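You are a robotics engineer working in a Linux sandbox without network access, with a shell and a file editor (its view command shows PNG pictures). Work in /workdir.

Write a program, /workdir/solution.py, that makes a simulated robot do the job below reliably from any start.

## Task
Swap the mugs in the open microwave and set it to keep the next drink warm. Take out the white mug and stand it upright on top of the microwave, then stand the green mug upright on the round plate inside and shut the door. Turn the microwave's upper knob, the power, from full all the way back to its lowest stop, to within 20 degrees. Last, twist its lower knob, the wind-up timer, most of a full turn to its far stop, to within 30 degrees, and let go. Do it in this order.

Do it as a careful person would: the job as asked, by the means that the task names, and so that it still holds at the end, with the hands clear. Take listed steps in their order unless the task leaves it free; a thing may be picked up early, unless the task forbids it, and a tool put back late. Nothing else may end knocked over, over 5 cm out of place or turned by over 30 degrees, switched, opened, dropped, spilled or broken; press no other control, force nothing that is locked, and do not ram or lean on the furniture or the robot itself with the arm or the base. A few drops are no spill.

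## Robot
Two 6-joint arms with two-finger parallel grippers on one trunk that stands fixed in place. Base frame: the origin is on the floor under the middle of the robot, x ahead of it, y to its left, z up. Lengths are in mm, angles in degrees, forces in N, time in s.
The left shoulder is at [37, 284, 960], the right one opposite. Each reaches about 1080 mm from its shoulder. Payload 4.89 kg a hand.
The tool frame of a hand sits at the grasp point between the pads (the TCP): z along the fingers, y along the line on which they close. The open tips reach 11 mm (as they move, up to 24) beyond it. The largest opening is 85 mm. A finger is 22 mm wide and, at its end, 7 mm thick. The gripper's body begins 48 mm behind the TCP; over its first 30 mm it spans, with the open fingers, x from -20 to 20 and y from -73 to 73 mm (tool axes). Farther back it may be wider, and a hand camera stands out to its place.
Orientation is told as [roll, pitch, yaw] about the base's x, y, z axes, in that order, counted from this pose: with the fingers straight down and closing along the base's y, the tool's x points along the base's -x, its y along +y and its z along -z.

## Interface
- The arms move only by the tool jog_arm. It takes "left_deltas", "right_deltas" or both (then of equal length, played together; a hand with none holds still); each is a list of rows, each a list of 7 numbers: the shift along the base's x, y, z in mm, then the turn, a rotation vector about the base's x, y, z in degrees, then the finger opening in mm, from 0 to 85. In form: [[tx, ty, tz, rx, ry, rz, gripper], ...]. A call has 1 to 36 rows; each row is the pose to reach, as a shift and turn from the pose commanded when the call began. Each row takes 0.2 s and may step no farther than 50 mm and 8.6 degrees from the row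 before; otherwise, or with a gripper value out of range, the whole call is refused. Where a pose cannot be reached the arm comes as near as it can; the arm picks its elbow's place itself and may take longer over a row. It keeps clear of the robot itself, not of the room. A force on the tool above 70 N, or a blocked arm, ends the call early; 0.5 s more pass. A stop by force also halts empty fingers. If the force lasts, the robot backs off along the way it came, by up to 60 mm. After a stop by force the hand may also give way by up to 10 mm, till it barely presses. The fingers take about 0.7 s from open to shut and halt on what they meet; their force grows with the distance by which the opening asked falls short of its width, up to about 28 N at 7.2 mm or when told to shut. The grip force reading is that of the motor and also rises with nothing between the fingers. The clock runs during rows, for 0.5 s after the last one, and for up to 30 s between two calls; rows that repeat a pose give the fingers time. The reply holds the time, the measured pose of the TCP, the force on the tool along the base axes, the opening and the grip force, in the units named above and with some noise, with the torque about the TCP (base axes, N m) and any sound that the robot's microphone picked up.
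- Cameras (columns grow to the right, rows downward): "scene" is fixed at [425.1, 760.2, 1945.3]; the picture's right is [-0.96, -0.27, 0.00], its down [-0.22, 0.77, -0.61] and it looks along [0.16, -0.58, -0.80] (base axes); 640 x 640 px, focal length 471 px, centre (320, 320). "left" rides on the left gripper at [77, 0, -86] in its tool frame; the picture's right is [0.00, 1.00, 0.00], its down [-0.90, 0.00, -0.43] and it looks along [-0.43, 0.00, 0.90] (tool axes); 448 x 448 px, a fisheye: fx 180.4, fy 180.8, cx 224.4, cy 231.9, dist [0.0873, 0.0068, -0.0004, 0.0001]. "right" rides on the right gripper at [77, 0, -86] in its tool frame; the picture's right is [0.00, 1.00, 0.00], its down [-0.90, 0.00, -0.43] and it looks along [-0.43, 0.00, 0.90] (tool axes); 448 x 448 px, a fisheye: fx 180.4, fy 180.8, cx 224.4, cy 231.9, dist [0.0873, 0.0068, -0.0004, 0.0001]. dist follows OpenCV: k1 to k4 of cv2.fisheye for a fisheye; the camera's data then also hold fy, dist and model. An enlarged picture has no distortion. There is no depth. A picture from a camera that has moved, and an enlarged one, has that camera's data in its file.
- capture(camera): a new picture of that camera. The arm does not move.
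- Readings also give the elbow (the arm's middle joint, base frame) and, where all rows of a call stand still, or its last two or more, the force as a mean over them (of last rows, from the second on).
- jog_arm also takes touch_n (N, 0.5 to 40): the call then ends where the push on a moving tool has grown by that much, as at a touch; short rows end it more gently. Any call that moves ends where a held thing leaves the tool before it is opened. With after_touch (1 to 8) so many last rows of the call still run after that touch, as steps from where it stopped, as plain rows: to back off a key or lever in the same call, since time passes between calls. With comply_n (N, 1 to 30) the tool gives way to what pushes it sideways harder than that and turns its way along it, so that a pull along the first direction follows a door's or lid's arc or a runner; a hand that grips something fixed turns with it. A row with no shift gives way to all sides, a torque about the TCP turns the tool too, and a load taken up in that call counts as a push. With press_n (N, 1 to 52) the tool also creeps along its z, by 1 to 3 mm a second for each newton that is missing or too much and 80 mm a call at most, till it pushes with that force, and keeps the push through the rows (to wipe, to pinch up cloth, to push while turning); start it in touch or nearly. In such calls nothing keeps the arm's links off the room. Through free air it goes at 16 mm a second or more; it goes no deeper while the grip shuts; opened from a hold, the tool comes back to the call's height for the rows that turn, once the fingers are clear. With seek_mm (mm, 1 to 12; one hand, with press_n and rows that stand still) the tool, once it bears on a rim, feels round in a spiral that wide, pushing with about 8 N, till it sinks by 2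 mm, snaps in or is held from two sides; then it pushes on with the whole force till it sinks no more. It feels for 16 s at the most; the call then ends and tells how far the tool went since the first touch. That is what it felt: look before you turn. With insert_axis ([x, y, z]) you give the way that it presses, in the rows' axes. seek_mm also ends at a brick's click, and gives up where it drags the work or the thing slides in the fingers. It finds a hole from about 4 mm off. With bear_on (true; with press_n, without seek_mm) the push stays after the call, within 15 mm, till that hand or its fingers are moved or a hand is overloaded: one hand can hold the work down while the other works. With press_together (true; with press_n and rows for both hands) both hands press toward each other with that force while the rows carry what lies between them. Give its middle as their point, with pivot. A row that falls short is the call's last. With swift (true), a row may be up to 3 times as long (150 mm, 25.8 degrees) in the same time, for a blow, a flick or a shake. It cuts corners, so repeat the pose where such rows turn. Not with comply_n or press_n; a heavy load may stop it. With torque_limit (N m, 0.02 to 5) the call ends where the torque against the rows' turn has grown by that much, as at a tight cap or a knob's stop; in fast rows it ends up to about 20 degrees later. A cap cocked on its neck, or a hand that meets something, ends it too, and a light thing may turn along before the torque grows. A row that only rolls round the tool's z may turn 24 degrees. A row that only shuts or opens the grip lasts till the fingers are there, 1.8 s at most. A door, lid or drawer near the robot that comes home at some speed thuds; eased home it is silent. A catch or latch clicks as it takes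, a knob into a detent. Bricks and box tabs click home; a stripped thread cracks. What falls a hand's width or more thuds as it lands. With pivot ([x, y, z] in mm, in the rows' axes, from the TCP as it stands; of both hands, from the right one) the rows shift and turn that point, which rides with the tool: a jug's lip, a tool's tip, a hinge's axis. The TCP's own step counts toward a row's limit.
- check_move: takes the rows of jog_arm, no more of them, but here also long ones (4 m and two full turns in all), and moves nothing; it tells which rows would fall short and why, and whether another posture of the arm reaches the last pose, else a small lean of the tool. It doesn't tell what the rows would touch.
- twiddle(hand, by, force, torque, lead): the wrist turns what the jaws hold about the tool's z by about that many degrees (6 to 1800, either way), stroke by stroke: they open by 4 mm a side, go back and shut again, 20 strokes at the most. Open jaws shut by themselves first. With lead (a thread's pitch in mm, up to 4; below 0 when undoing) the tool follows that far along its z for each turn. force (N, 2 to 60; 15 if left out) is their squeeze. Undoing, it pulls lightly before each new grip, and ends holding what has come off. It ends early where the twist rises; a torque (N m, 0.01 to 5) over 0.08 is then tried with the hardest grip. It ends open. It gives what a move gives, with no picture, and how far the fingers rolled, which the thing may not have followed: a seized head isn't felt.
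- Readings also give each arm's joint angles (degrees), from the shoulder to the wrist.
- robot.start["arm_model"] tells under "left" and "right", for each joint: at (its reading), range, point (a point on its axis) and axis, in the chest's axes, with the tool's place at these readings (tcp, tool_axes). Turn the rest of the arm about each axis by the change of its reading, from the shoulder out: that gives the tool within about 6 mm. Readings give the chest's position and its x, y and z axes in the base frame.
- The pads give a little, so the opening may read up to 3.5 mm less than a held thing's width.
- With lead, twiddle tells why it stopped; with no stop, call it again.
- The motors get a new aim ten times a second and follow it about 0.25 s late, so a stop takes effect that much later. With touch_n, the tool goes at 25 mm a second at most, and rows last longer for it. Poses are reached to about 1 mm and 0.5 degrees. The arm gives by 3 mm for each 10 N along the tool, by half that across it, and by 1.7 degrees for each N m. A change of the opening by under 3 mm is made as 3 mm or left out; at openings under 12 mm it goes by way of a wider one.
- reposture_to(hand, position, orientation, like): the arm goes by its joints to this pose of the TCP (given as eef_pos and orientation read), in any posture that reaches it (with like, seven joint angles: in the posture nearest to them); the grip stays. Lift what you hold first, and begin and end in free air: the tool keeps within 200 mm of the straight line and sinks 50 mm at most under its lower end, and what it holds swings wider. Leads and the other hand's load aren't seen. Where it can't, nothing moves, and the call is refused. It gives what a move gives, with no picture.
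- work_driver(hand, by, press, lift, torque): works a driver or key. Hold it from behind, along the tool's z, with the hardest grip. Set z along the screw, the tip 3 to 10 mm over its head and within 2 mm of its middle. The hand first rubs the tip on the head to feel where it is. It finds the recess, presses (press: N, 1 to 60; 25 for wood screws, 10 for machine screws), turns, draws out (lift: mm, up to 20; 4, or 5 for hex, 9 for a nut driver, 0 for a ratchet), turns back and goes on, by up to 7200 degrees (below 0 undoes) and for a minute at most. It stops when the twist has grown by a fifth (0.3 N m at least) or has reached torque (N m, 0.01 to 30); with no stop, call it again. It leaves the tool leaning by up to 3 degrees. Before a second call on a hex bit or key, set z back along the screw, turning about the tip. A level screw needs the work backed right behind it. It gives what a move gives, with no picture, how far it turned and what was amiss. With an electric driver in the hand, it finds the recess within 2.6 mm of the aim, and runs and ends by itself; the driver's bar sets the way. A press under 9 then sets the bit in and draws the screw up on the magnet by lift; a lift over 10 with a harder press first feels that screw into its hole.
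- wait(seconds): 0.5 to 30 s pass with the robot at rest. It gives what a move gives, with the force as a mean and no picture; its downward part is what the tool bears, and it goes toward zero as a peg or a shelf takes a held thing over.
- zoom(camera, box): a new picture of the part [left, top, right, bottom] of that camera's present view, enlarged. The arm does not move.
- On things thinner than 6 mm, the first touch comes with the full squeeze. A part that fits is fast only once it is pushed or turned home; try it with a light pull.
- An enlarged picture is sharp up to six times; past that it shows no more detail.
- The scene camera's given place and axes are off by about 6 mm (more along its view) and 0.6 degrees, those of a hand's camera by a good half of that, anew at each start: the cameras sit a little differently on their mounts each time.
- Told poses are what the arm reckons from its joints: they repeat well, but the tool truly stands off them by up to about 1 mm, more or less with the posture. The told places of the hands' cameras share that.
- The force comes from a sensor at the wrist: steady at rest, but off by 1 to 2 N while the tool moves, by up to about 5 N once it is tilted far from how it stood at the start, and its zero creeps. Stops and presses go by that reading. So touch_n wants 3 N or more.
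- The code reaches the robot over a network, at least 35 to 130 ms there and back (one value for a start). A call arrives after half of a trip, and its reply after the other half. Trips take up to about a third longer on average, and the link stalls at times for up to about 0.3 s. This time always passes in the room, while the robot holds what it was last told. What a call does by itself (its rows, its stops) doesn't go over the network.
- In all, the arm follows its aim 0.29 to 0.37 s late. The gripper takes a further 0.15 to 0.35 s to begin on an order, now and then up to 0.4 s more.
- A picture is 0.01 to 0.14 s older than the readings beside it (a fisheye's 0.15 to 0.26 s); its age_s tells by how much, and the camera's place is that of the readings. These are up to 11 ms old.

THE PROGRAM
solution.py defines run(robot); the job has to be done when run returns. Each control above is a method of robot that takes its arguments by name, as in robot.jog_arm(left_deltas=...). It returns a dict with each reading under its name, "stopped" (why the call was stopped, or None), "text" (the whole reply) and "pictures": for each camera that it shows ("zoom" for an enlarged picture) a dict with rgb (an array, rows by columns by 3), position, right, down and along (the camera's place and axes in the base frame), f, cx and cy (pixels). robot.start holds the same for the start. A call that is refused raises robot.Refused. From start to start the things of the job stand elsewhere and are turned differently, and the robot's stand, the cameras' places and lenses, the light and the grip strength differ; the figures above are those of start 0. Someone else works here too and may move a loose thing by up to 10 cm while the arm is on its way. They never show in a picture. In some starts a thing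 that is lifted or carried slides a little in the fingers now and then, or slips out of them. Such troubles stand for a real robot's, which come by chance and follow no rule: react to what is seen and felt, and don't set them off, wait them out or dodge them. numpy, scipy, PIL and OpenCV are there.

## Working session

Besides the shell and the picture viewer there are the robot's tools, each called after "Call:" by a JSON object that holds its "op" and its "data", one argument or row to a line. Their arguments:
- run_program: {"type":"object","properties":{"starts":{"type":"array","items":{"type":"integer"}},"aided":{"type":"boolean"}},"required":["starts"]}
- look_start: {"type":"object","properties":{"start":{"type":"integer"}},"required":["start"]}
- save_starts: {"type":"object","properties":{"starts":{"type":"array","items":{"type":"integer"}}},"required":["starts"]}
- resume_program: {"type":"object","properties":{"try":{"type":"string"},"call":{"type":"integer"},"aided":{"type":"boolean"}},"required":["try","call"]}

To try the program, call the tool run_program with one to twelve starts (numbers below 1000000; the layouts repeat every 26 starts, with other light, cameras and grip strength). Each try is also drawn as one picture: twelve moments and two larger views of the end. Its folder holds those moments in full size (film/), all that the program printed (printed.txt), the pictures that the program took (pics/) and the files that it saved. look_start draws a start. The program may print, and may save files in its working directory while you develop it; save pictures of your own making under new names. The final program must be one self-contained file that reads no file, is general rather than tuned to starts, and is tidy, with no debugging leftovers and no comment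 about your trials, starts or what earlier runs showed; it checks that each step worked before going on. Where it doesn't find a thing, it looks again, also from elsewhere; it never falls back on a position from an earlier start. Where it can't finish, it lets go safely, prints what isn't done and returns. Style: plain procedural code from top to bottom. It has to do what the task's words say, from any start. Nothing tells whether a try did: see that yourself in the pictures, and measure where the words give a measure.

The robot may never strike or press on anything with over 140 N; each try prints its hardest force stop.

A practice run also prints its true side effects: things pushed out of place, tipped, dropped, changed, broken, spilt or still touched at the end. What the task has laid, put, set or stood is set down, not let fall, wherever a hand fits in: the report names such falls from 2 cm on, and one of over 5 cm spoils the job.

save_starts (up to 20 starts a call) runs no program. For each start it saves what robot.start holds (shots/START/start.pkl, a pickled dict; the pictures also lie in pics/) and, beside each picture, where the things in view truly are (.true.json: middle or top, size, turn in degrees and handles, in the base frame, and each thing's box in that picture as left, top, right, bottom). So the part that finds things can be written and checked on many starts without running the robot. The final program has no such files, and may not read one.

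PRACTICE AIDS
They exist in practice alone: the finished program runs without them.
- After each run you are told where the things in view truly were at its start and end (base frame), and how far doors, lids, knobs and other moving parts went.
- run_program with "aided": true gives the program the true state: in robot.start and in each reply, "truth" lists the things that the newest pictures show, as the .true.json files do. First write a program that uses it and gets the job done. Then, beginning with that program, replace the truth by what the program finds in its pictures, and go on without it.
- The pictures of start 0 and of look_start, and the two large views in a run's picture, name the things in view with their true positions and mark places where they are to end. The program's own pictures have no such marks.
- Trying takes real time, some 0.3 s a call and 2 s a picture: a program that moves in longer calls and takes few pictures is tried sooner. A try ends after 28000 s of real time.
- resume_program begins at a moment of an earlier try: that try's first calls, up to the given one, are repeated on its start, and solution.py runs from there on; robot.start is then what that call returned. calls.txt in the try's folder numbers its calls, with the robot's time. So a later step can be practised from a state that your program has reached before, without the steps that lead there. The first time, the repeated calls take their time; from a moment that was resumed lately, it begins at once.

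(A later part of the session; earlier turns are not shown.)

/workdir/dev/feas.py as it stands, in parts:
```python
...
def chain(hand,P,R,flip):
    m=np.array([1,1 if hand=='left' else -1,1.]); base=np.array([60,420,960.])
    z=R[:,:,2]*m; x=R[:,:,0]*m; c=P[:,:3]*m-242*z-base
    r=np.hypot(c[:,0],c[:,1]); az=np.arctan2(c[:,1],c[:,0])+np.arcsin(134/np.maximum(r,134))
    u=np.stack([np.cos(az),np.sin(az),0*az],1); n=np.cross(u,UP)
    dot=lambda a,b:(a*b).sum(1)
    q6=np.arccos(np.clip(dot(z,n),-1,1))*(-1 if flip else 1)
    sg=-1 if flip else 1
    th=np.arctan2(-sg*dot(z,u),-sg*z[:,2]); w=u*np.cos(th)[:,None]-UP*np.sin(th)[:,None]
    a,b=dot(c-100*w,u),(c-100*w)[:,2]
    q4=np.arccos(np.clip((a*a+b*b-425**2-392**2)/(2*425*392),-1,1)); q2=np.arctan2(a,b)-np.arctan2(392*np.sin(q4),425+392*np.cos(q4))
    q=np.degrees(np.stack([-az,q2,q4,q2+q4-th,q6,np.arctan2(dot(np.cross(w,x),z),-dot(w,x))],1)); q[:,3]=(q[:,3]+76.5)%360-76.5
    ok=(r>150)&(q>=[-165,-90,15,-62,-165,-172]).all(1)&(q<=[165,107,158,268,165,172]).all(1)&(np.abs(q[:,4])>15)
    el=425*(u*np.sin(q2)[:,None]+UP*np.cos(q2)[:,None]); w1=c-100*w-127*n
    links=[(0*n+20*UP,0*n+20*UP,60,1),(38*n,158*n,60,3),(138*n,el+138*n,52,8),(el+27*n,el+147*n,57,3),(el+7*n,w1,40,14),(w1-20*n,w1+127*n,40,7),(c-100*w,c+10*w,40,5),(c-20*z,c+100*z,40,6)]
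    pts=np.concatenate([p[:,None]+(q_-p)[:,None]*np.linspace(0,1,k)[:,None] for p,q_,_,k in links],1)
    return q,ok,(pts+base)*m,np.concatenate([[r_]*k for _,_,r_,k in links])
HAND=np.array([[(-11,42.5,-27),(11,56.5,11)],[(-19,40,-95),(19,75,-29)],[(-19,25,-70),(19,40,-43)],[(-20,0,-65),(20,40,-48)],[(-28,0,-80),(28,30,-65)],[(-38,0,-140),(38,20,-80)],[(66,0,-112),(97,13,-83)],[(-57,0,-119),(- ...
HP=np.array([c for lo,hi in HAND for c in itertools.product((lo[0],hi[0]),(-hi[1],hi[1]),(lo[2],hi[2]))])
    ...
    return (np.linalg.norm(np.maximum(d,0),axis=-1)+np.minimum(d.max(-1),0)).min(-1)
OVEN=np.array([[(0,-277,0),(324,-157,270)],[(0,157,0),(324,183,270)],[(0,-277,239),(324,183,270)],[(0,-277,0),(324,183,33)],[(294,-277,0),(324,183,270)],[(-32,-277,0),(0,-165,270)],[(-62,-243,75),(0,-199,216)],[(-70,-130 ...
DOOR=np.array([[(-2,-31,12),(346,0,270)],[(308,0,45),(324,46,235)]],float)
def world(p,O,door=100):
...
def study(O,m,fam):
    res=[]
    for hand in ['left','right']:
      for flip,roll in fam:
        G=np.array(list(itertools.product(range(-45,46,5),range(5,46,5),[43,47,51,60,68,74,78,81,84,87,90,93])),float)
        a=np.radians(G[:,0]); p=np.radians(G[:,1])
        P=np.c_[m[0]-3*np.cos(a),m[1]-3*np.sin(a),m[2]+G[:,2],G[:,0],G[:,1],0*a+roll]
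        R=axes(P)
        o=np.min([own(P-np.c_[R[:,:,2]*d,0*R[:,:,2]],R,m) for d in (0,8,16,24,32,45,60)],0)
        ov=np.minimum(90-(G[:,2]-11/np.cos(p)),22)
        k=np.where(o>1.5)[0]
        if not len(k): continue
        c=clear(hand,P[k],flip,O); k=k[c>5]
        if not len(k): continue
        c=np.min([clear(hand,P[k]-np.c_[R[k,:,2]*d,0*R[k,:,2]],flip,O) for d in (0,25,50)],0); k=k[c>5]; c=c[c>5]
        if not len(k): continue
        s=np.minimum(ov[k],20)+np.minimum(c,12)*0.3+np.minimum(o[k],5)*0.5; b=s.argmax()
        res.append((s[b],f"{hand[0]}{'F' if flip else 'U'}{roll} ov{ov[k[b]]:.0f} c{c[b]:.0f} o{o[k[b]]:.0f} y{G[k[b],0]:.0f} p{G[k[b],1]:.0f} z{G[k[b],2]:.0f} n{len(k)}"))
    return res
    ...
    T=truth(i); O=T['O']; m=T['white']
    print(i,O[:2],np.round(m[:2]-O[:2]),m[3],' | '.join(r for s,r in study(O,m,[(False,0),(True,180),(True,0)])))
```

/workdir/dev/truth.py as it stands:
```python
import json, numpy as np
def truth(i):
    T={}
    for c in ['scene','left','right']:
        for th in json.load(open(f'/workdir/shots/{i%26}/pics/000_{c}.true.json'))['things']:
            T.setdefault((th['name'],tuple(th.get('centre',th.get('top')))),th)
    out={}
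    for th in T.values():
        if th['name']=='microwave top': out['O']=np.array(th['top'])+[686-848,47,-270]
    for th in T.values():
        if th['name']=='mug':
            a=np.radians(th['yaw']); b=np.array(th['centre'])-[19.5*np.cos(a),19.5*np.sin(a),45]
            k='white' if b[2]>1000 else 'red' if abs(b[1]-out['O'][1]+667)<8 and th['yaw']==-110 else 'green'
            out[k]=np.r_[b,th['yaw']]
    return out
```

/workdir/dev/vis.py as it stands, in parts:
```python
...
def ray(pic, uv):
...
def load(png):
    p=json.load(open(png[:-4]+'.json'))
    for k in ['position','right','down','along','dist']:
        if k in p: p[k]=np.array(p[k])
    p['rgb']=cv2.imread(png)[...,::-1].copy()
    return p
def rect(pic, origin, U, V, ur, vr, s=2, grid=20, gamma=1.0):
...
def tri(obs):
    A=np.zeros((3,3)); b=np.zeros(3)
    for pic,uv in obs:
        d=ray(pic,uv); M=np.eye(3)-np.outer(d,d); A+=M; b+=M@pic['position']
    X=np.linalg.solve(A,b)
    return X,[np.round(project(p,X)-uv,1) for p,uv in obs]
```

```bash
cd /workdir && python3 - <<'E'
s=open('dev/feas.py').read()
s=s.replace("(138*n,el+138*n,52,8)","(138*n,el+138*n,72,8)").replace("(el+7*n,w1,40,14),(w1-20*n,w1+127*n,40,7),(c-100*w,c+10*w,40,5)","(el+7*n,w1,66,10),(w1,w1+127*n,42,5),(c-100*w,c,40,5)")
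s=s.replace("[(-57,0,-119),(-28,18,-81)]","[(-53,0,-119),(-28,18,-81)]")
s=s.replace("OVEN=np.array([[(0,-277,0),(324,-157,270)],[(0,157,0),(324,183,270)],[(0,-277,239),(324,183,270)],[(0,-277,0),(324,183,33)]","OVEN=np.array([[(-4,-277,0),(324,-155,270)],[(-4,155,0),(324,183,270)],[(-2,-277,241),(324,183,270)],[(-5,-277,0),(324,183,40)]")
s=s.replace("(-2,-31,12)","(-2,-34,12)")
s=s.replace("range(-45,46,5),range(5,46,5),[43,47,51,60,68,74,78,81,84,87,90,93]","range(-50,51,4),[8,10,12,14,16,19,22,26,30],[45,49,60,68,74,78,81,84,87,90,93]")
s=s.replace("m[0]-3*np.cos(a),m[1]-3*np.sin(a)","m[0]-5*np.cos(a),m[1]-5*np.sin(a)")
s=s.replace("[(False,0),(True,180),(True,0)]","[(False,0)]").replace("c>5","c>3")
open('dev/feas.py','w').write(s)
E
time python3 dev/feas.py
```

```text
0 [686. 247.] [119.  -4.] 36.0 lU0 ov22 c12 o34 y10 p12 z78 n350
1 [686. 447.] [174.  50.] 5.0 lU0 ov20 c9 o40 y22 p16 z81 n81
2 [686. 247.] [190. -52.] 180.0 lU0 ov14 c4 o2 y2 p16 z87 n13
3 [686. 247.] [120. -24.] -89.0 lU0 ov22 c14 o5 y10 p30 z45 n44
4 [536. 297.] [110.  20.] -172.0 lU0 ov21 c5 o2 y26 p22 z81 n63 | rU0 ov18 c4 o2 y-14 p19 z84 n10
5 [ 586. -253.] [160. -55.] -147.0 rU0 ov14 c4 o2 y-26 p16 z87 n13
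6 [686. 447.] [70.  6.] 18.0 lU0 ov22 c13 o44 y2 p26 z45 n974
7 [736. 497.] [131.  35.] -17.0 lU0 ov22 c11 o36 y14 p30 z45 n187
8 [536. 297.] [ 95. -36.] -81.0 lU0 ov22 c15 o7 y2 p19 z49 n77 | rU0 ov22 c5 o16 y-30 p16 z74 n4
9 [686. 247.] [140. -34.] -43.0 lU0 ov22 c14 o26 y6 p30 z45 n157
10 [486. 347.] [ 88. -10.] 34.0 lU0 ov22 c13 o33 y6 p10 z78 n622
11 [ 635. -103.] [190. -30.] 32.0 
12 [ 635. -103.] [180.  37.] -156.0 rU0 ov14 c4 o2 y-2 p16 z87 n4
13 [686. 247.] [171. -32.] 171.0 lU0 ov14 c4 o2 y10 p16 z87 n21
14 [686. 247.] [151.  99.] -93.0 lU0 ov8 c4 o3 y42 p14 z93 n2
15 [686. 247.] [190. -56.] 103.0 lU0 ov8 c7 o3 y2 p12 z93 n4
16 [686. 247.] [195. -15.] -89.0 lU0 ov8 c4 o4 y14 p14 z93 n3
17 [686. 247.] [134. -60.] 87.0 lU0 ov22 c14 o4 y2 p30 z45 n20
18 [536. 297.] [148.  23.] -138.0 lU0 ov14 c4 o2 y22 p16 z87 n27
19 [686. 247.] [74. 43.] -78.0 lU0 ov22 c12 o7 y22 p10 z49 n134 | rU0 ov22 c15 o11 y-2 p16 z49 n60
20 [536. 297.] [145.  49.] -23.0 lU0 ov20 c9 o19 y26 p16 z81 n89
21 [686. 247.] [128.  15.] 116.0 lU0 ov22 c10 o6 y22 p26 z49 n47
22 [736. 397.] [150.  76.] -11.0 lU0 ov20 c9 o25 y30 p16 z81 n75
23 [686. 247.] [ 95. -48.] -4.0 lU0 ov20 c12 o47 y2 p10 z81 n390 | rU0 ov22 c16 o38 y-22 p16 z74 n122
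24 [686. 447.] [200.   2.] -88.0 lU0 ov11 c10 o2 y22 p12 z90 n19
25 [586. 347.] [138.  64.] -131.0 lU0 ov14 c4 o2 y30 p16 z87 n28
real	0m20.931s
user	0m20.104s
sys	0m0.884s
```

```bash
cd /workdir && cat > dev/t2.py <<'E'
import sys; sys.path.insert(0,'dev')
from vis import *
r=load('shots/0/pics/000_right.png'); l=load('shots/0/pics/000_left.png')
print('mast',tri([(r,(252,49)),(l,(162,73))]))
for uv in [(107,124),(375,131),(240,112)]:
    d=ray(r,uv); print('table', r['position']+d*(797-r['position'][2])/d[2])
for uv in [(58,230),(148,228)]:
    d=ray(r,uv); print('rail@900', r['position']+d*(900-r['position'][2])/d[2])
a=load('runs/004_start0/pics/038_zoom.png')
b=load('runs/003_start0/pics/017_zoom.png'); c=load('runs/003_start0/pics/023_zoom.png')
ims=[rect(a,(0,26,0),(1,0,0),(0,0,1),(600,680),(1215,1040),5,10,0.6),rect(c,(0,26,0),(1,0,0),(0,0,1),(600,680),(1215,1040),5,10,0.6),rect(b,(630,0,0),(0,1,0),(0,0,1),(66,-14),(1215,1040),5,10,0.6)]
e=load('runs/003_start0/pics/011_zoom.png')
ims.append(rect(e,(682,0,0),(0,1,0),(0,0,1),(170,60),(1165,990),5,10,0.7))
cv2.imwrite('dev/m1.png',np.hstack(ims))
s2=load('shots/2/pics/000_scene.png'); s9=load('shots/9/pics/000_scene.png')
for p,uv in [(s2,(515,152)),(s2,(203,374)),(s2,(43,152)),(s9,(317,638))]:
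    d=ray(p,uv); print('counter', p['position']+d*(980-p['position'][2])/d[2])
E
python3 dev/t2.py
```

```text
mast (array([-92.64473684,   4.63165647, 789.44766448]), [array([-0. , -0.2]), array([0.1, 0.2])])
table [ 157.92074969 -567.24018022  797.        ]
table [157.24906069 555.23314157 797.        ]
table [155.89319287 -39.05804301 797.        ]
rail@900 [ 577.04444989 -881.56714311  900.        ]
rail@900 [ 571.33062802 -393.19649685  900.        ]
counter [ 645.92631576 -352.75256311  980.        ]
counter [639.81648145 475.34469834 980.        ]
counter [1243.80313987  489.62571966  980.        ]
counter [ 664.38302603 -310.77032122  980.        ]
```

View /workdir/dev/m1.png

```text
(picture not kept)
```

```bash
cd /workdir && mkdir -p src && cat > src/10_model.py <<'E'
"""Swap the mugs in the microwave, shut its door, turn the power down and wind up the timer.

A pose is (x, y, z, yaw, pitch, roll): the TCP, the bearing of the fingers, their slope below the
horizon and the turn about them; at roll 0 the camera hangs under the hand.
The oven's frame has its origin on the counter under the middle of the opening, x pointing inward.
A mug is (x, y, z, bearing of the handle), at the middle of its foot.
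"""
import itertools

import cv2
import numpy as np
from scipy.optimize import least_squares
from scipy.spatial.transform import Rotation

UP = np.array([0.0, 0.0, 1.0])
SIDE = {"left": 1.0, "right": -1.0}
OTHER = {"left": "right", "right": "left"}
OPEN = 85.0

# The robot: link lengths, joint limits with a reserve, and its stand as boxes.
UPPER_ARM, FOREARM, WRIST_OFFSET, WRIST_LINK, TOOL_LENGTH = 425.0, 392.0, 134.0, 100.0, 242.0
JOINT_LOW = np.array([-165, -90, 12, -60, 15, -172])
JOINT_HIGH = np.array([165, 107, 158, 268, 165, 172])
STAND = np.array([[(-200, -570, 0), (165, 570, 800)], [(-125, -30, 0), (-60, 30, 2000)]], np.float32)

# The microwave and its surroundings, in the oven's frame.
PLATE, PLATE_RADIUS, TOP = np.array([148.0, 0.0, 52.0]), 124.0, 270.0
HINGE, DOOR_OPEN = np.array([-32.0, 181.0, 0.0]), 100.0
POWER_KNOB, TIMER_KNOB = np.array([-62.0, -221.0, 194.0]), np.array([-62.0, -221.0, 97.0])
ROOM = np.array([
    [(-4, -277, 0), (324, -155, TOP)], [(-4, 155, 0), (324, 183, TOP)],
    [(-2, -277, 241), (324, 183, TOP)], [(-5, -277, 0), (324, 183, 40)],
    [(294, -277, 0), (324, 183, TOP)], [(-32, -277, 0), (0, -165, TOP)],
    [(-62, -241, 77), (0, -201, 214)], [(-50, -1400, -980), (600, 240, 0)],
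    [(-130, -1400, -980), (0, 240, -55)], [(320, -1400, 450), (600, 300, 900)],
    [(425, -1400, 0), (600, -277, 250)]], np.float32)
DOOR = np.array([[(-2, -34, 12), (346, 0, TOP)], [(308, 0, 45), (324, 46, 235)]], np.float32)

# The mugs: the handle is a tube along these (radius, height) points.
MUG_RADIUS, MUG_HEIGHT, TUBE = 39.0, 90.0, 5.5
HANDLE = np.array([(42, 73.5), (50, 73.5), (58, 73.5), (66, 70), (71, 64), (72.5, 56), (72.5, 48),
                   (72.5, 40), (70, 32), (64, 26), (56, 22), (49, 19), (42, 17)])


# ---------------------------------------------------------------- geometry

def heading(degrees):
    angle = np.radians(degrees)
    return np.stack([np.cos(angle), np.sin(angle), np.zeros_like(angle)], -1)


def spin(degrees):
    return Rotation.from_euler("z", degrees, degrees=True).as_matrix()


def wrap(degrees):
    return (degrees + 180.0) % 360.0 - 180.0


def grid(*values):
    return np.array(list(itertools.product(*values)), float)


def from_oven(job, points):
    return job["oven"][:3] + np.asarray(points, float) @ spin(job["oven"][3]).T


def to_oven(job, points):
    return (points - job["oven"][:3]) @ spin(job["oven"][3])


def tool_axes(poses):
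    """For each pose, the matrix whose columns are the tool's axes."""
    pitch, roll = np.radians(poses[..., 4:5]), np.radians(poses[..., 5:6])
    z = heading(poses[..., 3]) * np.cos(pitch) - UP * np.sin(pitch)
    y = heading(poses[..., 3] + 90)
    x = np.cross(y, z)
    return np.stack([x * np.cos(roll) + y * np.sin(roll), y * np.cos(roll) - x * np.sin(roll), z], -1)


def arm_spheres(job, hand, poses, axes):
    """Inverse kinematics: the room left to the joint limits, and spheres that cover the arm."""
    def dot(a, b):
        return (a * b).sum(1)

    mirror = np.array([1.0, SIDE[hand], 1.0])
    tool_x, tool_z = axes[:, :, 0] * mirror, axes[:, :, 2] * mirror
    wrist = (poses[:, :3] - job["base"][hand]) * mirror - TOOL_LENGTH * tool_z
    reach = np.hypot(wrist[:, 0], wrist[:, 1])
    swing = np.degrees(np.arctan2(wrist[:, 1], wrist[:, 0]) + np.arcsin(WRIST_OFFSET / np.maximum(reach, WRIST_OFFSET)))
    outward, inward = heading(swing), heading(swing - 90)
    tilt = np.arctan2(-dot(tool_z, outward), -tool_z[:, 2])
    link = outward * np.cos(tilt)[:, None] - UP * np.sin(tilt)[:, None]
    end = wrist - WRIST_LINK * link - (WRIST_OFFSET - 7) * inward
    far, high = dot(end, outward), end[:, 2]
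    bend = np.arccos(np.clip((far**2 + high**2 - UPPER_ARM**2 - FOREARM**2) / (2 * UPPER_ARM * FOREARM), -1, 1))
    lean = np.arctan2(far, high) - np.arctan2(FOREARM * np.sin(bend), UPPER_ARM + FOREARM * np.cos(bend))
    joints = np.degrees(np.stack([np.radians(swing), lean, bend, lean + bend - tilt,
                                  np.arccos(np.clip(dot(tool_z, inward), -1, 1)),
                                  np.arctan2(dot(np.cross(link, tool_x), tool_z), -dot(link, tool_x))], 1))
    slack = np.minimum(4 * np.minimum(joints - JOINT_LOW, JOINT_HIGH - joints).min(1), reach - 165)
    elbow = UPPER_ARM * (outward * np.sin(lean)[:, None] + UP * np.cos(lean)[:, None])
    links = [(138 * inward, elbow + 138 * inward, 72, 7), (elbow + 7 * inward, end, 66, 10),
             (end, wrist - WRIST_LINK * link, 42, 4), (wrist - 50 * link, wrist, 42, 2),
             (wrist - 25 * tool_z, wrist + 100 * tool_z, 40, 7)]
    centres = np.concatenate([np.linspace(a, b, count, axis=1) for a, b, _, count in links], 1)
    radii = np.concatenate([[radius] * count for _, _, radius, count in links])
    return slack, centres * mirror + job["base"][hand], radii


def hand_boxes(opening):
    """One half (y > 0) of the gripper with its camera, as boxes in the tool frame."""
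    pad, tip = opening / 2, 24 - 13 * (opening / OPEN) ** 2
    return np.array([[(-11, pad, tip - 38), (11, pad + 14, tip)],
                     [(-19, max(pad - 2.5, 0), -95), (19, max(pad + 32.5, 58), tip - 40)],
                     [(-19, 25, -70), (19, 40, -43)], [(-20, 0, -65), (20, 40, -48)],
                     [(-28, 0, -80), (28, 30, -65)], [(-38, 0, -140), (38, 20, -80)],
                     [(66, 0, -112), (97, 13, -83)], [(-53, 0, -119), (-28, 18, -81)]], np.float32)


def mug_spheres(mug):
    """Small spheres that cover a mug's wall and handle."""
    rings = [heading(np.arange(0, 360, 15.0)) * (MUG_RADIUS - 2) + UP * z for z in (2, 30, 50, 70, 88)]
    handle = heading(mug[3]) * HANDLE[:, :1] + UP * HANDLE[:, 1:]
    return mug[:3] + np.concatenate(rings + [handle]), np.r_[np.full(120, 2.0), np.full(len(HANDLE), TUBE)]


def box_gap(points, boxes):
    """Signed distance from each point to the nearest box."""
    x, y, z = np.ascontiguousarray(np.moveaxis(points, -1, 0), np.float32)
    gap = np.full(x.shape, 1e4, np.float32)
    for low, high in boxes:
        a, b, c = [np.maximum(low[i] - v, v - high[i]) for i, v in enumerate((x, y, z))]
        inside = np.minimum(np.maximum(np.maximum(a, b), c), 0)
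        gap = np.minimum(gap, inside + np.sqrt(np.maximum(a, 0)**2 + np.maximum(b, 0)**2 + np.maximum(c, 0)**2))
    return gap


def post_gap(points, foot, radius, height):
    return np.maximum(np.hypot(points[..., 0] - foot[0], points[..., 1] - foot[1]) - radius,
                      np.maximum(points[..., 2] - foot[2] - height, foot[2] - points[..., 2]))


def room_gap(job, points, door):
    """Distance from points (poses x points x 3) to the furniture, the door and the clutter."""
    local = to_oven(job, points)
    angle = np.reshape(door, (-1, 1))
    on_door = np.stack([((local - HINGE) * way).sum(-1) for way in (heading(-90 - angle), heading(180 - angle), UP)], -1)
    return np.minimum.reduce([box_gap(local, ROOM), box_gap(local, job["clutter"]), box_gap(on_door, DOOR),
                              post_gap(local, PLATE * [1, 1, 0], PLATE_RADIUS, PLATE[2])])


def hand_to_mug_gap(poses, axes, mug, opening=OPEN):
    centres, radii = mug_spheres(mug)
    local = (centres - poses[:, None, :3]) @ axes
    local[..., 1] = np.abs(local[..., 1])
    return (box_gap(local, hand_boxes(opening)) - radii).min(1)


def clearance(job, hand, poses, mugs=None, load=None, opening=OPEN, door=None):
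    """For each pose, the room that arm, hand and load have. Close passes by a mug count for more than they are."""
    door = job["door"] if door is None else door
    axes = tool_axes(poses)
    slack, centres, radii = arm_spheres(job, hand, poses, axes)
    corners = np.concatenate([grid((low[0], high[0]), (-high[1], high[1]), (low[2], high[2]))
                              for low, high in hand_boxes(opening)[[0, 1, 5, 6, 7]]])
    if load is not None:
        corners = np.concatenate([corners, load])
    tool = poses[:, None, :3] + corners @ axes.transpose(0, 2, 1)
    padding = np.r_[np.zeros(40), np.full(len(corners) - 40, 3.0)]
    gaps = [slack, (room_gap(job, centres, door) - radii).min(1), (room_gap(job, tool, door) + padding).min(1),
            (box_gap(centres[:, 7:], STAND) - radii[7:]).min(1)]
    for mug in (job["mugs"] if mugs is None else mugs).values():
        gaps.append((post_gap(centres, mug, MUG_RADIUS + 25, MUG_HEIGHT) - radii)[:, :-2].min(1))
        near = np.linalg.norm(poses[:, :3] - mug[:3], axis=1) < 300
        gap = np.full(len(poses), 1e4)
        if near.any():
            gap[near] = hand_to_mug_gap(poses[near], axes[near], mug, opening)
        if load is not None:
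            gap = np.minimum(gap, post_gap(tool[:, 40:], mug, 2 * MUG_RADIUS, MUG_HEIGHT).min(1))
        gaps.append(gap + np.minimum(2 * gap, 7))
    return np.minimum.reduce(gaps)


E
cat > src/20_plan.py <<'E'
# ---------------------------------------------------------------- planning

def step_size(change):
    """One length for shifts and turns together."""
    return np.maximum(np.linalg.norm(change[..., :3], axis=-1), 4.5 * np.linalg.norm(change[..., 3:], axis=-1))


def densify(path, spacing):
    parts = [np.linspace(a, b, int(step_size(b - a) / spacing) + 2)[1:] for a, b in zip(path, path[1:])]
    return np.concatenate([path[:1]] + parts)


def free_route(job, hand, start, goal, **scene):
    """A way with room to spare between two poses, straight or by one or two detours; None if there is none."""
    ends = clearance(job, hand, np.array([start, goal]), **scene)
    random = np.random.default_rng(0)
    spread = np.array([130, 130, 130, 20, 0 if scene.get("load") is not None else 15, 0])
    vias = np.array([start, goal]) + random.normal(size=(500, 2, 6)) * spread * random.uniform(0.2, 1.6, (500, 1, 1))
    vias[:200] = vias[:200, :1] + (goal - start) * random.uniform(0, 1, (200, 1, 1))
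    vias = vias[clearance(job, hand, vias.reshape(-1, 6), **scene).reshape(-1, 2).min(1) > 25]
    routes = [np.array([start, goal])] + [np.array([start, *via, goal]) for via in vias]
    routes.sort(key=lambda route: step_size(np.diff(route, axis=0)).sum())
    for wanted in (28, 14):
        for route in routes:
            poses = densify(route, 12)
            needed = np.minimum.reduce([np.full(len(poses), wanted), ends[0] - 2 + step_size(poses - start) / 10,
                                        ends[1] - 2 + step_size(poses - goal) / 10])
            if all((clearance(job, hand, poses[k::4], **scene) >= needed[k::4]).all() for k in range(min(4, len(poses)))):
                return route
    return None


def way_out(job, hand, pose, **scene):
    """The roomiest way back from a tight pose into free air, found by a beam search, and its least clearance."""
    tilts = (0,) if scene.get("load") is not None else (-1, 0, 1)
    moves = grid((-3, 0, 3), (-4, -2, 0, 2), (-1.5, 0, 1.5), tilts)
    effort = 0.02 * np.abs(moves / [3, 4, 1.5, 1]).sum(1)
    paths, costs, least = pose[None, None], np.zeros(1), np.full(1, np.inf)
    for _ in range(50):
        last = paths[:, -1]
        shifts = np.c_[moves[:, 1], moves[:, 0], np.full(len(moves), -8)] @ tool_axes(last).transpose(0, 2, 1)
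        turns = np.broadcast_to(np.c_[moves[:, 2:], np.zeros(len(moves))], shifts.shape)
        options = (last[:, None] + np.concatenate([shifts, turns], 2)).reshape(-1, 6)
        parent = np.repeat(np.arange(len(last)), len(moves))
        gap = clearance(job, hand, options, **scene)
        total = costs[parent] + np.exp(-np.minimum(gap, 40) / 5) * 20 - 0.02 * np.minimum(gap, 40) + np.tile(effort, len(last))
        order = np.argsort(total)
        _, first = np.unique(np.round(options[order] / [9, 6, 3, 3, 2, 1]), axis=0, return_index=True)
        keep = order[np.sort(first)[:4]]
        paths = np.concatenate([paths[parent[keep]], options[keep, None]], 1)
        costs, least = total[keep], np.minimum(least[parent[keep]], gap[keep])
        if gap[keep[0]] >= 30 or least[0] < 0:
            break
    return paths[0], least[0]


def hold_poses(foot, holds):
    """Tool poses for holds (yaw, pitch, height, how far the TCP stays short of the axis) on a mug standing at foot."""
    return np.c_[foot - heading(holds[:, 0]) * holds[:, 3:4] + UP * holds[:, 2:3], holds[:, :2], np.zeros(len(holds))]


def load_points(mug, pose):
    """The outline of a held mug in the tool frame."""
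    rings = [heading(np.arange(0, 360, 30.0)) * (MUG_RADIUS + 3) + UP * z for z in (0, MUG_HEIGHT)]
    handle = heading(mug[3]) * 2 * MUG_RADIUS + UP * np.array([[20], [80]])
    return (mug[:3] + np.concatenate(rings + [handle]) - pose[:3]) @ tool_axes(pose)


def firmness(holds):
    """How far the pads reach down the mug's wall."""
    return MUG_HEIGHT - holds[:, 2] + 11 / np.cos(np.radians(np.minimum(holds[:, 1], 45)))


def rank_holds(job, hand, name, holds):
    """The holds that fit on the mug where it stands, with a merit for each."""
    mug = job["mugs"][name]
    poses = hold_poses(mug[:3], holds)
    others = {key: value for key, value in job["mugs"].items() if key != name}
    keep = arm_spheres(job, hand, poses, tool_axes(poses))[0] > 2
    holds, poses = holds[keep], poses[keep]
    room = clearance(job, hand, poses, mugs=others)
    holds, poses, room = holds[room > 2], poses[room > 2], room[room > 2]
    axes = tool_axes(poses)
    handle = heading(mug[3]) * HANDLE[:, :1] + UP * HANDLE[:, 1:] + mug[:3]
    snug = np.full(len(poses), 10.0)
    for back in range(0, 61, 10):
        local = (handle - poses[:, None, :3]) @ axes + [0, 0, back]
        local[..., 1] = np.abs(local[..., 1])
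        snug = np.minimum(snug, box_gap(local, hand_boxes(OPEN)).min(1) - TUBE)
    keep = (snug > 1.5) & (hand_to_mug_gap(poses, axes, mug) > 1.5)
    merit = (10 * np.log(np.minimum(firmness(holds), 36)) + 5 * np.log(np.maximum(snug, 1))
             + 8 * np.log(np.minimum(room, 20)) - 0.4 * holds[:, 3])
    return holds[keep], merit[keep]


def distinct(holds, merit, count):
    """The best few holds that differ from one another."""
    order = np.argsort(-merit)
    _, first = np.unique(np.round(holds[order, :3] / [12, 5, 10]), axis=0, return_index=True)
    return order[np.sort(first)[:count]]


def plan_pick(job, hand, name, hold):
    """The way in to a hold and the way out with the mug; None where either is too tight."""
    mug = job["mugs"][name]
    others = {key: value for key, value in job["mugs"].items() if key != name}
    pose = hold_poses(mug[:3], hold[None])[0]
    load = load_points(mug, pose)
    empty, room = way_out(job, hand, pose)
    if room < 2:
        return None
    laden, room = way_out(job, hand, pose + [0, 0, 1.5, 0, 0, 0], mugs=others, load=load)
    return None if room < 2 else {"hand": hand, "hold": hold, "load": load, "reach": empty[::-1], "lift": laden}


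def plan_transfer(job, hand, name, holds, spots, yaws, bearing=None):
    """Plan to take the mug by one of the holds and stand it on one of the spots (x, y, z, cost).

    With a bearing, the handle should end up pointing that way. Returns None if nothing fits.
    """
    mug = job["mugs"][name]
    others = {key: value for key, value in job["mugs"].items() if key != name}
    holds, merit = rank_holds(job, hand, name, holds)
    if not len(holds):
        return None
    spot, yaw = np.repeat(spots, len(yaws), axis=0), np.tile(yaws, len(spots))
    kinds, kind = np.unique(holds[:, 1:], axis=0, return_inverse=True)
    fits = []
    for rest in kinds:
        poses = hold_poses(spot[:, :3], np.c_[yaw, np.tile(rest, (len(yaw), 1))])
        room = clearance(job, hand, poses + [0, 0, 3, 0, 0, 0], mugs=others)
        fits.append(np.where(room > 3, 8 * np.log(np.clip(room, 1, 20)) - spot[:, 3], -np.inf))
    ends = np.array(fits)[kind.ravel()] - 0.01 * np.abs(yaw - holds[:, :1])
    if bearing is not None:
        ends -= 0.1 * np.maximum(np.abs(wrap(mug[3] + yaw - holds[:, :1] - bearing)) - 20, 0)
    merit = merit + ends.max(1)
    for i in distinct(holds, merit, 8):
        plan = plan_pick(job, hand, name, holds[i]) if np.isfinite(merit[i]) else None
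        if plan is None:
            continue
        j = ends[i].argmax()
        placed = np.r_[spot[j, :3], mug[3] + yaw[j] - holds[i, 0]]
        pose = hold_poses(placed[:3], np.r_[yaw[j], holds[i, 1:]][None])[0]
        lower, room = way_out(job, hand, pose + [0, 0, 5, 0, 0, 0], mugs=others, load=plan["load"])
        if room < 2 or way_out(job, hand, pose, mugs={**others, name: placed})[1] < 2:
            continue
        carry = free_route(job, hand, plan["lift"][-1], lower[-1], mugs=others, load=plan["load"])
        if carry is not None:
            return {**plan, "carry": np.concatenate([plan["lift"], carry[1:-1], lower[-1:]]), "lower": lower[::-1], "placed": placed}
    return None


def plan_pull_forward(job, hand, name, holds):
    """Plan to bring a mug that stands deep in the oven to the front of the plate, just clear of it."""
    mug = job["mugs"][name]
    holds, merit = rank_holds(job, hand, name, holds)
    for i in distinct(holds, merit, 12) if len(holds) else []:
        plan = plan_pick(job, hand, name, holds[i])
        if plan is None:
            continue
        path = plan["lift"]
        feet = np.c_[(path[:, :3] + heading(path[:, 3]) * holds[i, 3])[:, :2], np.full(len(path), mug[2])]
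        local = to_oven(job, feet)
        on_plate = np.nonzero((np.linalg.norm(local - PLATE, axis=1) < PLATE_RADIUS - 52) & (local[:, 0] > 80))[0]
        if len(on_plate) and on_plate[-1] >= 2:
            k = on_plate[-1]
            return {**plan, "carry": path[:k + 1], "lower": path[k:k + 1], "placed": np.r_[feet[k], mug[3] + path[k, 3] - holds[i, 0]]}
    return None


def oven_spots(job, xs, ys, z, middle, cost):
    local = grid(xs, ys, [z])
    return np.c_[from_oven(job, local), cost * np.hypot(*(local[:, :2] - middle).T)]


def side_holds(yaws):
    """Firm holds from the side, flat enough to go through the oven's opening."""
    holds = grid(yaws, (10, 13, 16, 19, 22, 25, 28, 31), (45, 49, 56, 62, 68, 74, 78, 81, 84), (1,))
    return holds[firmness(holds) >= 17.5]


def plan_white(job, hand):
    """From the oven to its top if a firm hold can be had; otherwise to the front of the plate first."""
    yaws = job["oven"][3] + np.arange(-52, 53, 4.0)
    spots = oven_spots(job, (90, 125, 160), (-150, -100, -47, 0, 50), TOP, (160, -47), 0.04)
    plan = plan_transfer(job, hand, "white", side_holds(yaws), spots, yaws[1::3])
    roomy = plan is not None and clearance(job, hand, plan["reach"]).min() >= 4.5
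    if roomy or to_oven(job, job["mugs"]["white"][:3])[0] > 250:
        return plan
    light = grid(yaws, np.arange(8, 23, 2), (49, 74, 81, 84, 87, 90, 93), (3, 9, 15))
    return plan_pull_forward(job, hand, "white", light) or plan


def plan_green(job, hand):
    """From the counter onto the plate if a firm hold can be had; otherwise to a handier place on the counter first."""
    around = job["oven"][3] + np.arange(-100, 101, 5.0)
    plate = oven_spots(job, (118, 133, 148), (-25, 0, 25), PLATE[2], PLATE[:2], 0.12)
    plan = plan_transfer(job, hand, "green", side_holds(around), plate, job["oven"][3] + np.arange(-35, 36, 5.0))
    if plan is not None:
        return plan
    spots = oven_spots(job, (20, 60, 100), (-380, -420, -460, -500), 0, (40, -400), 0.01)
    spots = spots[box_gap(to_oven(job, spots[:, :3]), job["clutter"]) > 100]
    trials = grid(np.arange(len(spots)), around)
    room = clearance(job, hand, hold_poses(spots[trials[:, 0].astype(int), :3], grid(around, [25], [65], [1])[np.tile(np.arange(len(around)), len(spots))]), mugs={})
    good = (room > 6).reshape(len(spots), -1)
    if not good.any():
        return None
    spots[:, 3] -= 6 * np.log(np.maximum(good.sum(1), 0.1))
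    bearing = np.median(around[good[spots[:, 3].argmin()]])
    steep = grid(around[::2], (30, 40, 50, 60, 70), (62, 70, 78, 84), (1,))
    for helper in sorted(SIDE, key=lambda arm: np.linalg.norm(job["base"][arm] - job["mugs"]["green"][:3])):
        plan = plan_transfer(job, helper, "green", steep, spots[good.any(1)], around[::2], bearing)
        if plan is not None:
            return plan
    return None


E
cat > dev/plantest.py <<'E'
import sys,time; sys.path.insert(0,'/workdir/dev')
from truth import truth
for f in ['10_model','20_plan']: exec(open(f'/workdir/src/{f}.py').read())
def mkjob(i):
    T=truth(i); O=T['O']
    return {'oven':np.r_[O,0.],'door':100.,'base':{'left':np.array([60,420,960.]),'right':np.array([60,-420,960.])},
      'clutter':np.array([[(95,-740,0),(185,-625,100)],[(40,-900,0),(130,-815,100)]],np.float32),'mugs':{'white':T['white'],'green':T['green']}}
def desc(job,plan,name):
    if plan is None: return 'NONE'
    h=plan['hand']; others={k:v for k,v in job['mugs'].items() if k!=name}
    c1=clearance(job,h,plan['reach']).min(); c2=clearance(job,h,densify(plan['carry'],6),mugs=others,load=plan['load'])[2:].min(); c3=clearance(job,h,plan['lower'],mugs=others,load=plan['load']).min()
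    return f"{h[0]} hold{plan['hold'].astype(int)} h{wrap(job['mugs'][name][3]-plan['hold'][0]):.0f} c{c1:.0f}/{c2:.0f}/{c3:.0f} n{len(plan['reach'])} ->{np.round(to_oven(job,plan['placed'][:3])).astype(int)}{wrap(plan['placed'][3]):.0f}"
def sim(job,name,tag):
    hand='left' if job['oven'][1]>100 else 'right'
    out=[]; t=time.time(); ok=False
    print(tag,name,job['oven'][:2],np.round(to_oven(job,job['mugs'][name][:3]))[:2],round(job['mugs'][name][3]),end=' ')
    for k in range(3):
        plan=(plan_white if name=='white' else plan_green)(job,hand)
        out.append(desc(job,plan,name))
        if plan is None: break
        job['mugs'][name]=plan['placed']
        if abs(to_oven(job,plan['placed'][:3])[2]-(TOP if name=='white' else PLATE[2]))<5: ok=True; break
    print('OK' if ok else 'FAIL',' | '.join(out),f'{time.time()-t:.1f}s',flush=True)
if __name__=='__main__':
    for i in map(int,sys.argv[1:]):
        job=mkjob(i); sim(job,'white',i); sim(job,'green',i)
E
export OMP_NUM_THREADS=1 OPENBLAS_NUM_THREADS=1; (python3 dev/plantest.py $(seq 0 12) > dev/o1.txt 2>&1 & python3 dev/plantest.py $(seq 13 25) > dev/o2.txt 2>&1; wait); cat dev/o1.txt dev/o2.txt
```

```text
0 white [686. 247.] [119.  -4.] 36 OK l hold[16 25 62  1] h20 c7/11/8 n9 ->[ 90 -47 270]32 0.6s
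0 green [686. 247.] [ 143. -549.] 45 OK r hold[60 70 70  1] h-15 c10/13/8 n8 ->[  20 -420    0]15 | l hold[20 25 62  1] h-5 c8/12/8 n9 ->[118   0  52]15 1.0s
1 white [686. 447.] [174.  50.] 5 OK l hold[24 16 81  1] h-19 c11/8/8 n16 ->[ 90 -47 270]-19 0.6s
1 green [686. 447.] [ 205. -405.] -98 OK l hold[55 19 84  1] h-153 c5/11/8 n8 ->[133   0  52]-143 0.5s
2 white [686. 247.] [190. -52.] 180 OK l hold[ 4 14 90 15] h176 c11/8/15 n15 ->[101 -51  52]176 | l hold[ 8 25 81  1] h168 c10/4/8 n11 ->[160 -47 270]180 0.9s
2 green [686. 247.] [ 222. -434.] -136 OK r hold[ 0 70 70  1] h-136 c10/13/8 n8 ->[  20 -420    0]-36 | l hold[15 25 62  1] h-51 c7/12/8 n9 ->[118   0  52]-31 0.9s
3 white [686. 247.] [120. -24.] -89 OK l hold[24 14 90  3] h-113 c11/10/10 n10 ->[ 86 -25  52]-90 | l hold[ 8 22 45  1] h-98 c11/11/8 n9 ->[ 90 -47 270]-98 1.0s
3 green [686. 247.] [ 266. -474.] 135 OK r hold[80 40 62  1] h55 c5/13/8 n10 ->[  20 -420    0]15 | l hold[20 25 62  1] h-5 c8/12/8 n9 ->[118   0  52]15 1.0s
4 white [536. 297.] [110.  20.] -172 OK l hold[32 19 84  1] h156 c5/7/8 n10 ->[160 -47 270]-168 1.6s
4 green [536. 297.] [  18. -399.] -95 OK l hold[ 0 25 45  1] h-95 c5/12/8 n9 ->[133   0  52]-80 0.6s
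5 white [ 586. -253.] [160. -55.] -147 OK r hold[-28  14  90   3] h-119 c11/8/10 n16 ->[ 87 -21  52]-146 | r hold[24 25 81  1] h-170 c10/5/8 n10 ->[160 -47 270]-146 0.8s
5 green [ 586. -253.] [ 215. -355.] -55 OK r hold[80 70 70  1] h-135 c11/13/8 n8 ->[  20 -420    0]-35 | r hold[10 25 62  1] h-45 c8/12/8 n9 ->[118   0  52]-35 4.8s
6 white [686. 447.] [70.  6.] 18 OK l hold[12 31 62  1] h6 c5/12/8 n9 ->[160 -47 270]18 0.6s
6 green [686. 447.] [ 100. -489.] 14 OK l hold[10 25 68  1] h4 c11/12/6 n9 ->[118   0  52]14 0.5s
7 white [736. 497.] [131.  35.] -17 OK l hold[16 22 74  1] h-33 c11/7/8 n9 ->[160 -47 270]-21 0.5s
7 green [736. 497.] [ 255. -537.] 167 OK l hold[ 0 22 84  1] h167 c10/11/3 n10 ->[118   0  52]172 0.5s
8 white [536. 297.] [ 95. -36.] -81 FAIL NONE 3.9s
8 green [536. 297.] [ 356. -482.] -74 FAIL r hold[-40  40  62   1] h-34 c5/13/8 n10 ->[  20 -380    0]16 | r hold[ 0 40 62  1] h16 c5/13/8 n10 ->[  20 -380    0]16 | r hold[ 0 40 62  1] h16 c5/13/8 n10 ->[  20 -380    0]16 1.6s
9 white [686. 247.] [140. -34.] -43 OK l hold[ 8 22 74  1] h-51 c11/9/8 n10 ->[160 -47 270]-39 0.5s
9 green [686. 247.] [ 103. -386.] 114 OK r hold[60 40 62  1] h54 c5/13/8 n10 ->[  20 -420    0]14 | l hold[20 25 62  1] h-6 c8/12/8 n9 ->[118   0  52]14 1.1s
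10 white [486. 347.] [ 88. -10.] 34 OK l hold[32 28 62  1] h2 c6/9/8 n11 ->[160 -47 270]38 1.5s
10 green [486. 347.] [ 110. -442.] 37 OK l hold[35 25 68  1] h2 c11/12/6 n9 ->[118   0  52]12 1.0s
11 white [ 635. -103.] [190. -30.] 32 OK r hold[-20  20  74  15] h52 c3/5/19 n15 ->[ 85 -16  52]42 | r hold[-4 31 62  1] h46 c5/9/8 n9 ->[160 -47 270]46 1.0s
11 green [ 635. -103.] [ 338. -532.] -81 OK r hold[-70  40  62   1] h-11 c5/13/8 n12 ->[  20 -420    0]9 | r hold[-10  25  62   1] h19 c8/12/8 n9 ->[118   0  52]9 5.0s
12 white [ 635. -103.] [180.  37.] -156 OK r hold[-4 16 87 15] h-152 c11/9/16 n14 ->[82 28 52]-153 | r hold[ 0 22 84  1] h-153 c10/11/8 n9 ->[160 -47 270]-153 0.8s
12 green [ 635. -103.] [ 179. -346.] -5 OK r hold[50 60 62  1] h-55 c10/13/8 n10 ->[  20 -420    0]5 | r hold[-10  25  62   1] h15 c8/12/8 n9 ->[118   0  52]5 5.0s
13 white [686. 247.] [171. -32.] 171 OK l hold[ 8 16 87 15] h163 c11/9/15 n12 ->[ 91 -33  52]166 | l hold[ 4 28 78  1] h162 c8/4/8 n10 ->[160 -47 270]162 1.3s
13 green [686. 247.] [ 309. -484.] 75 OK r hold[20 50 62  1] h55 c9/13/8 n10 ->[  20 -420    0]15 | l hold[20 25 62  1] h-5 c8/12/8 n9 ->[118   0  52]15 1.0s
14 white [686. 247.] [151.  99.] -93 FAIL NONE 1.0s
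14 green [686. 247.] [ 190. -321.] -139 FAIL r hold[80 70 62  1] h141 c7/10/8 n10 ->[  20 -460    0]41 | r hold[-10  30  62   1] h51 c6/12/8 n9 ->[  20 -420    0]11 | r hold[-40  60  62   1] h51 c10/13/8 n10 ->[  20 -420    0]11 3.0s
15 white [686. 247.] [190. -56.] 103 OK l hold[ 0 14 93  3] h103 c7/6/9 n17 ->[109 -56  52]103 | l hold[ 8 25 45  1] h95 c4/12/8 n10 ->[ 90 -47 270]107 2.0s
15 green [686. 247.] [ 110. -389.] 5 OK l hold[35 22 74  1] h-30 c11/11/8 n9 ->[118   0  52]-15 0.9s
16 white [686. 247.] [195. -15.] -89 OK l hold[12 14 93  3] h-101 c6/4/14 n18 ->[ 81 -18  52]-95 | l hold[ 8 19 49  1] h-103 c8/11/8 n9 ->[ 90 -47 270]-103 0.8s
16 green [686. 247.] [ 339. -499.] 167 OK r hold[-30  50  70   1] h-163 c10/13/8 n9 ->[  20 -420    0]-63 | l hold[-10  25  62   1] h-53 c8/12/8 n9 ->[118   0  52]-33 0.9s
17 white [686. 247.] [134. -60.] 87 OK l hold[ 4 14 74 15] h83 c10/10/20 n10 ->[104 -54  52]86 | l hold[ 8 25 45  1] h78 c6/12/8 n11 ->[ 90 -47 270]90 1.1s
17 green [686. 247.] [ 251. -450.] -18 OK r hold[-40  50  62   1] h22 c9/13/8 n10 ->[  20 -420    0]-18 | l hold[20 25 62  1] h-38 c8/12/8 n9 ->[118   0  52]-18 1.0s
18 white [536. 297.] [148.  23.] -138 OK l hold[20 19 84  1] h-158 c5/7/8 n12 ->[160 -47 270]-134 0.5s
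18 green [536. 297.] [ 199. -519.] -152 OK r hold[-100   50   62    1] h-52 c9/13/8 n10 ->[  20 -380    0]18 | l hold[15 25 62  1] h3 c7/12/8 n9 ->[118   0  52]18 1.7s
19 white [686. 247.] [74. 43.] -78 OK l hold[24 19 49  1] h-102 c9/11/8 n8 ->[ 90 -47 270]-102 0.4s
19 green [686. 247.] [ 199. -473.] -35 OK r hold[-80  70  62   1] h45 c7/13/8 n10 ->[  20 -420    0]-15 | l hold[20 25 62  1] h-35 c8/12/8 n9 ->[118   0  52]-15 1.0s
20 white [536. 297.] [145.  49.] -23 OK l hold[32 19 74  1] h-55 c9/9/8 n12 ->[ 90 -47 270]-55 1.5s
20 green [536. 297.] [ 113. -406.] -100 OK r hold[-50  70  62   1] h-50 c7/13/8 n10 ->[  20 -380    0]10 | l hold[15 25 62  1] h-5 c7/12/8 n9 ->[118   0  52]10 2.0s
21 white [686. 247.] [128.  15.] 116 OK l hold[36 20 74 15] h80 c11/10/10 n11 ->[88 -8 52]112 | l hold[16 25 45  1] h96 c5/12/8 n9 ->[ 90 -47 270]108 1.2s
21 green [686. 247.] [  35. -488.] 122 OK l hold[25 25 45  1] h97 c5/12/8 n9 ->[133   0  52]117 0.5s
22 white [736. 397.] [150.  76.] -11 OK l hold[32 19 74  1] h-43 c9/8/8 n13 ->[ 90 -47 270]-43 0.6s
22 green [736. 397.] [ 202. -368.] -47 OK r hold[10 40 62  1] h-57 c5/13/8 n10 ->[  20 -420    0]-7 | l hold[15 25 62  1] h-22 c7/12/8 n9 ->[118   0  52]-7 1.0s
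23 white [686. 247.] [ 95. -48.] -4 OK l hold[ 4 31 62  1] h-8 c5/6/8 n10 ->[160 -47 270]-8 0.5s
23 green [686. 247.] [  67. -408.] 179 OK l hold[10 19 84  1] h169 c8/11/8 n8 ->[133   0  52]-176 0.5s
24 white [686. 447.] [200.   2.] -88 OK l hold[16 10 93  3] h-104 c11/10/15 n20 ->[ 82 -18  52]-92 | l hold[ 4 22 45  1] h-96 c10/11/8 n9 ->[ 90 -47 270]-96 0.9s
24 green [686. 447.] [ 157. -382.] 33 OK l hold[60 30 62  1] h-27 c5/12/8 n9 ->[  20 -420    0]33 | l hold[10 25 62  1] h23 c8/12/8 n9 ->[118   0  52]33 4.5s
25 white [586. 347.] [138.  64.] -131 OK l hold[32 16 87 15] h-163 c11/9/9 n11 ->[89 36 52]-132 | l hold[36 22 84  1] h-168 c11/4/8 n10 ->[160 -47 270]-132 1.7s
25 green [586. 347.] [  27. -421.] -130 OK l hold[-35  25  45   1] h-95 c5/12/8 n9 ->[133   0  52]-85 0.5s
```

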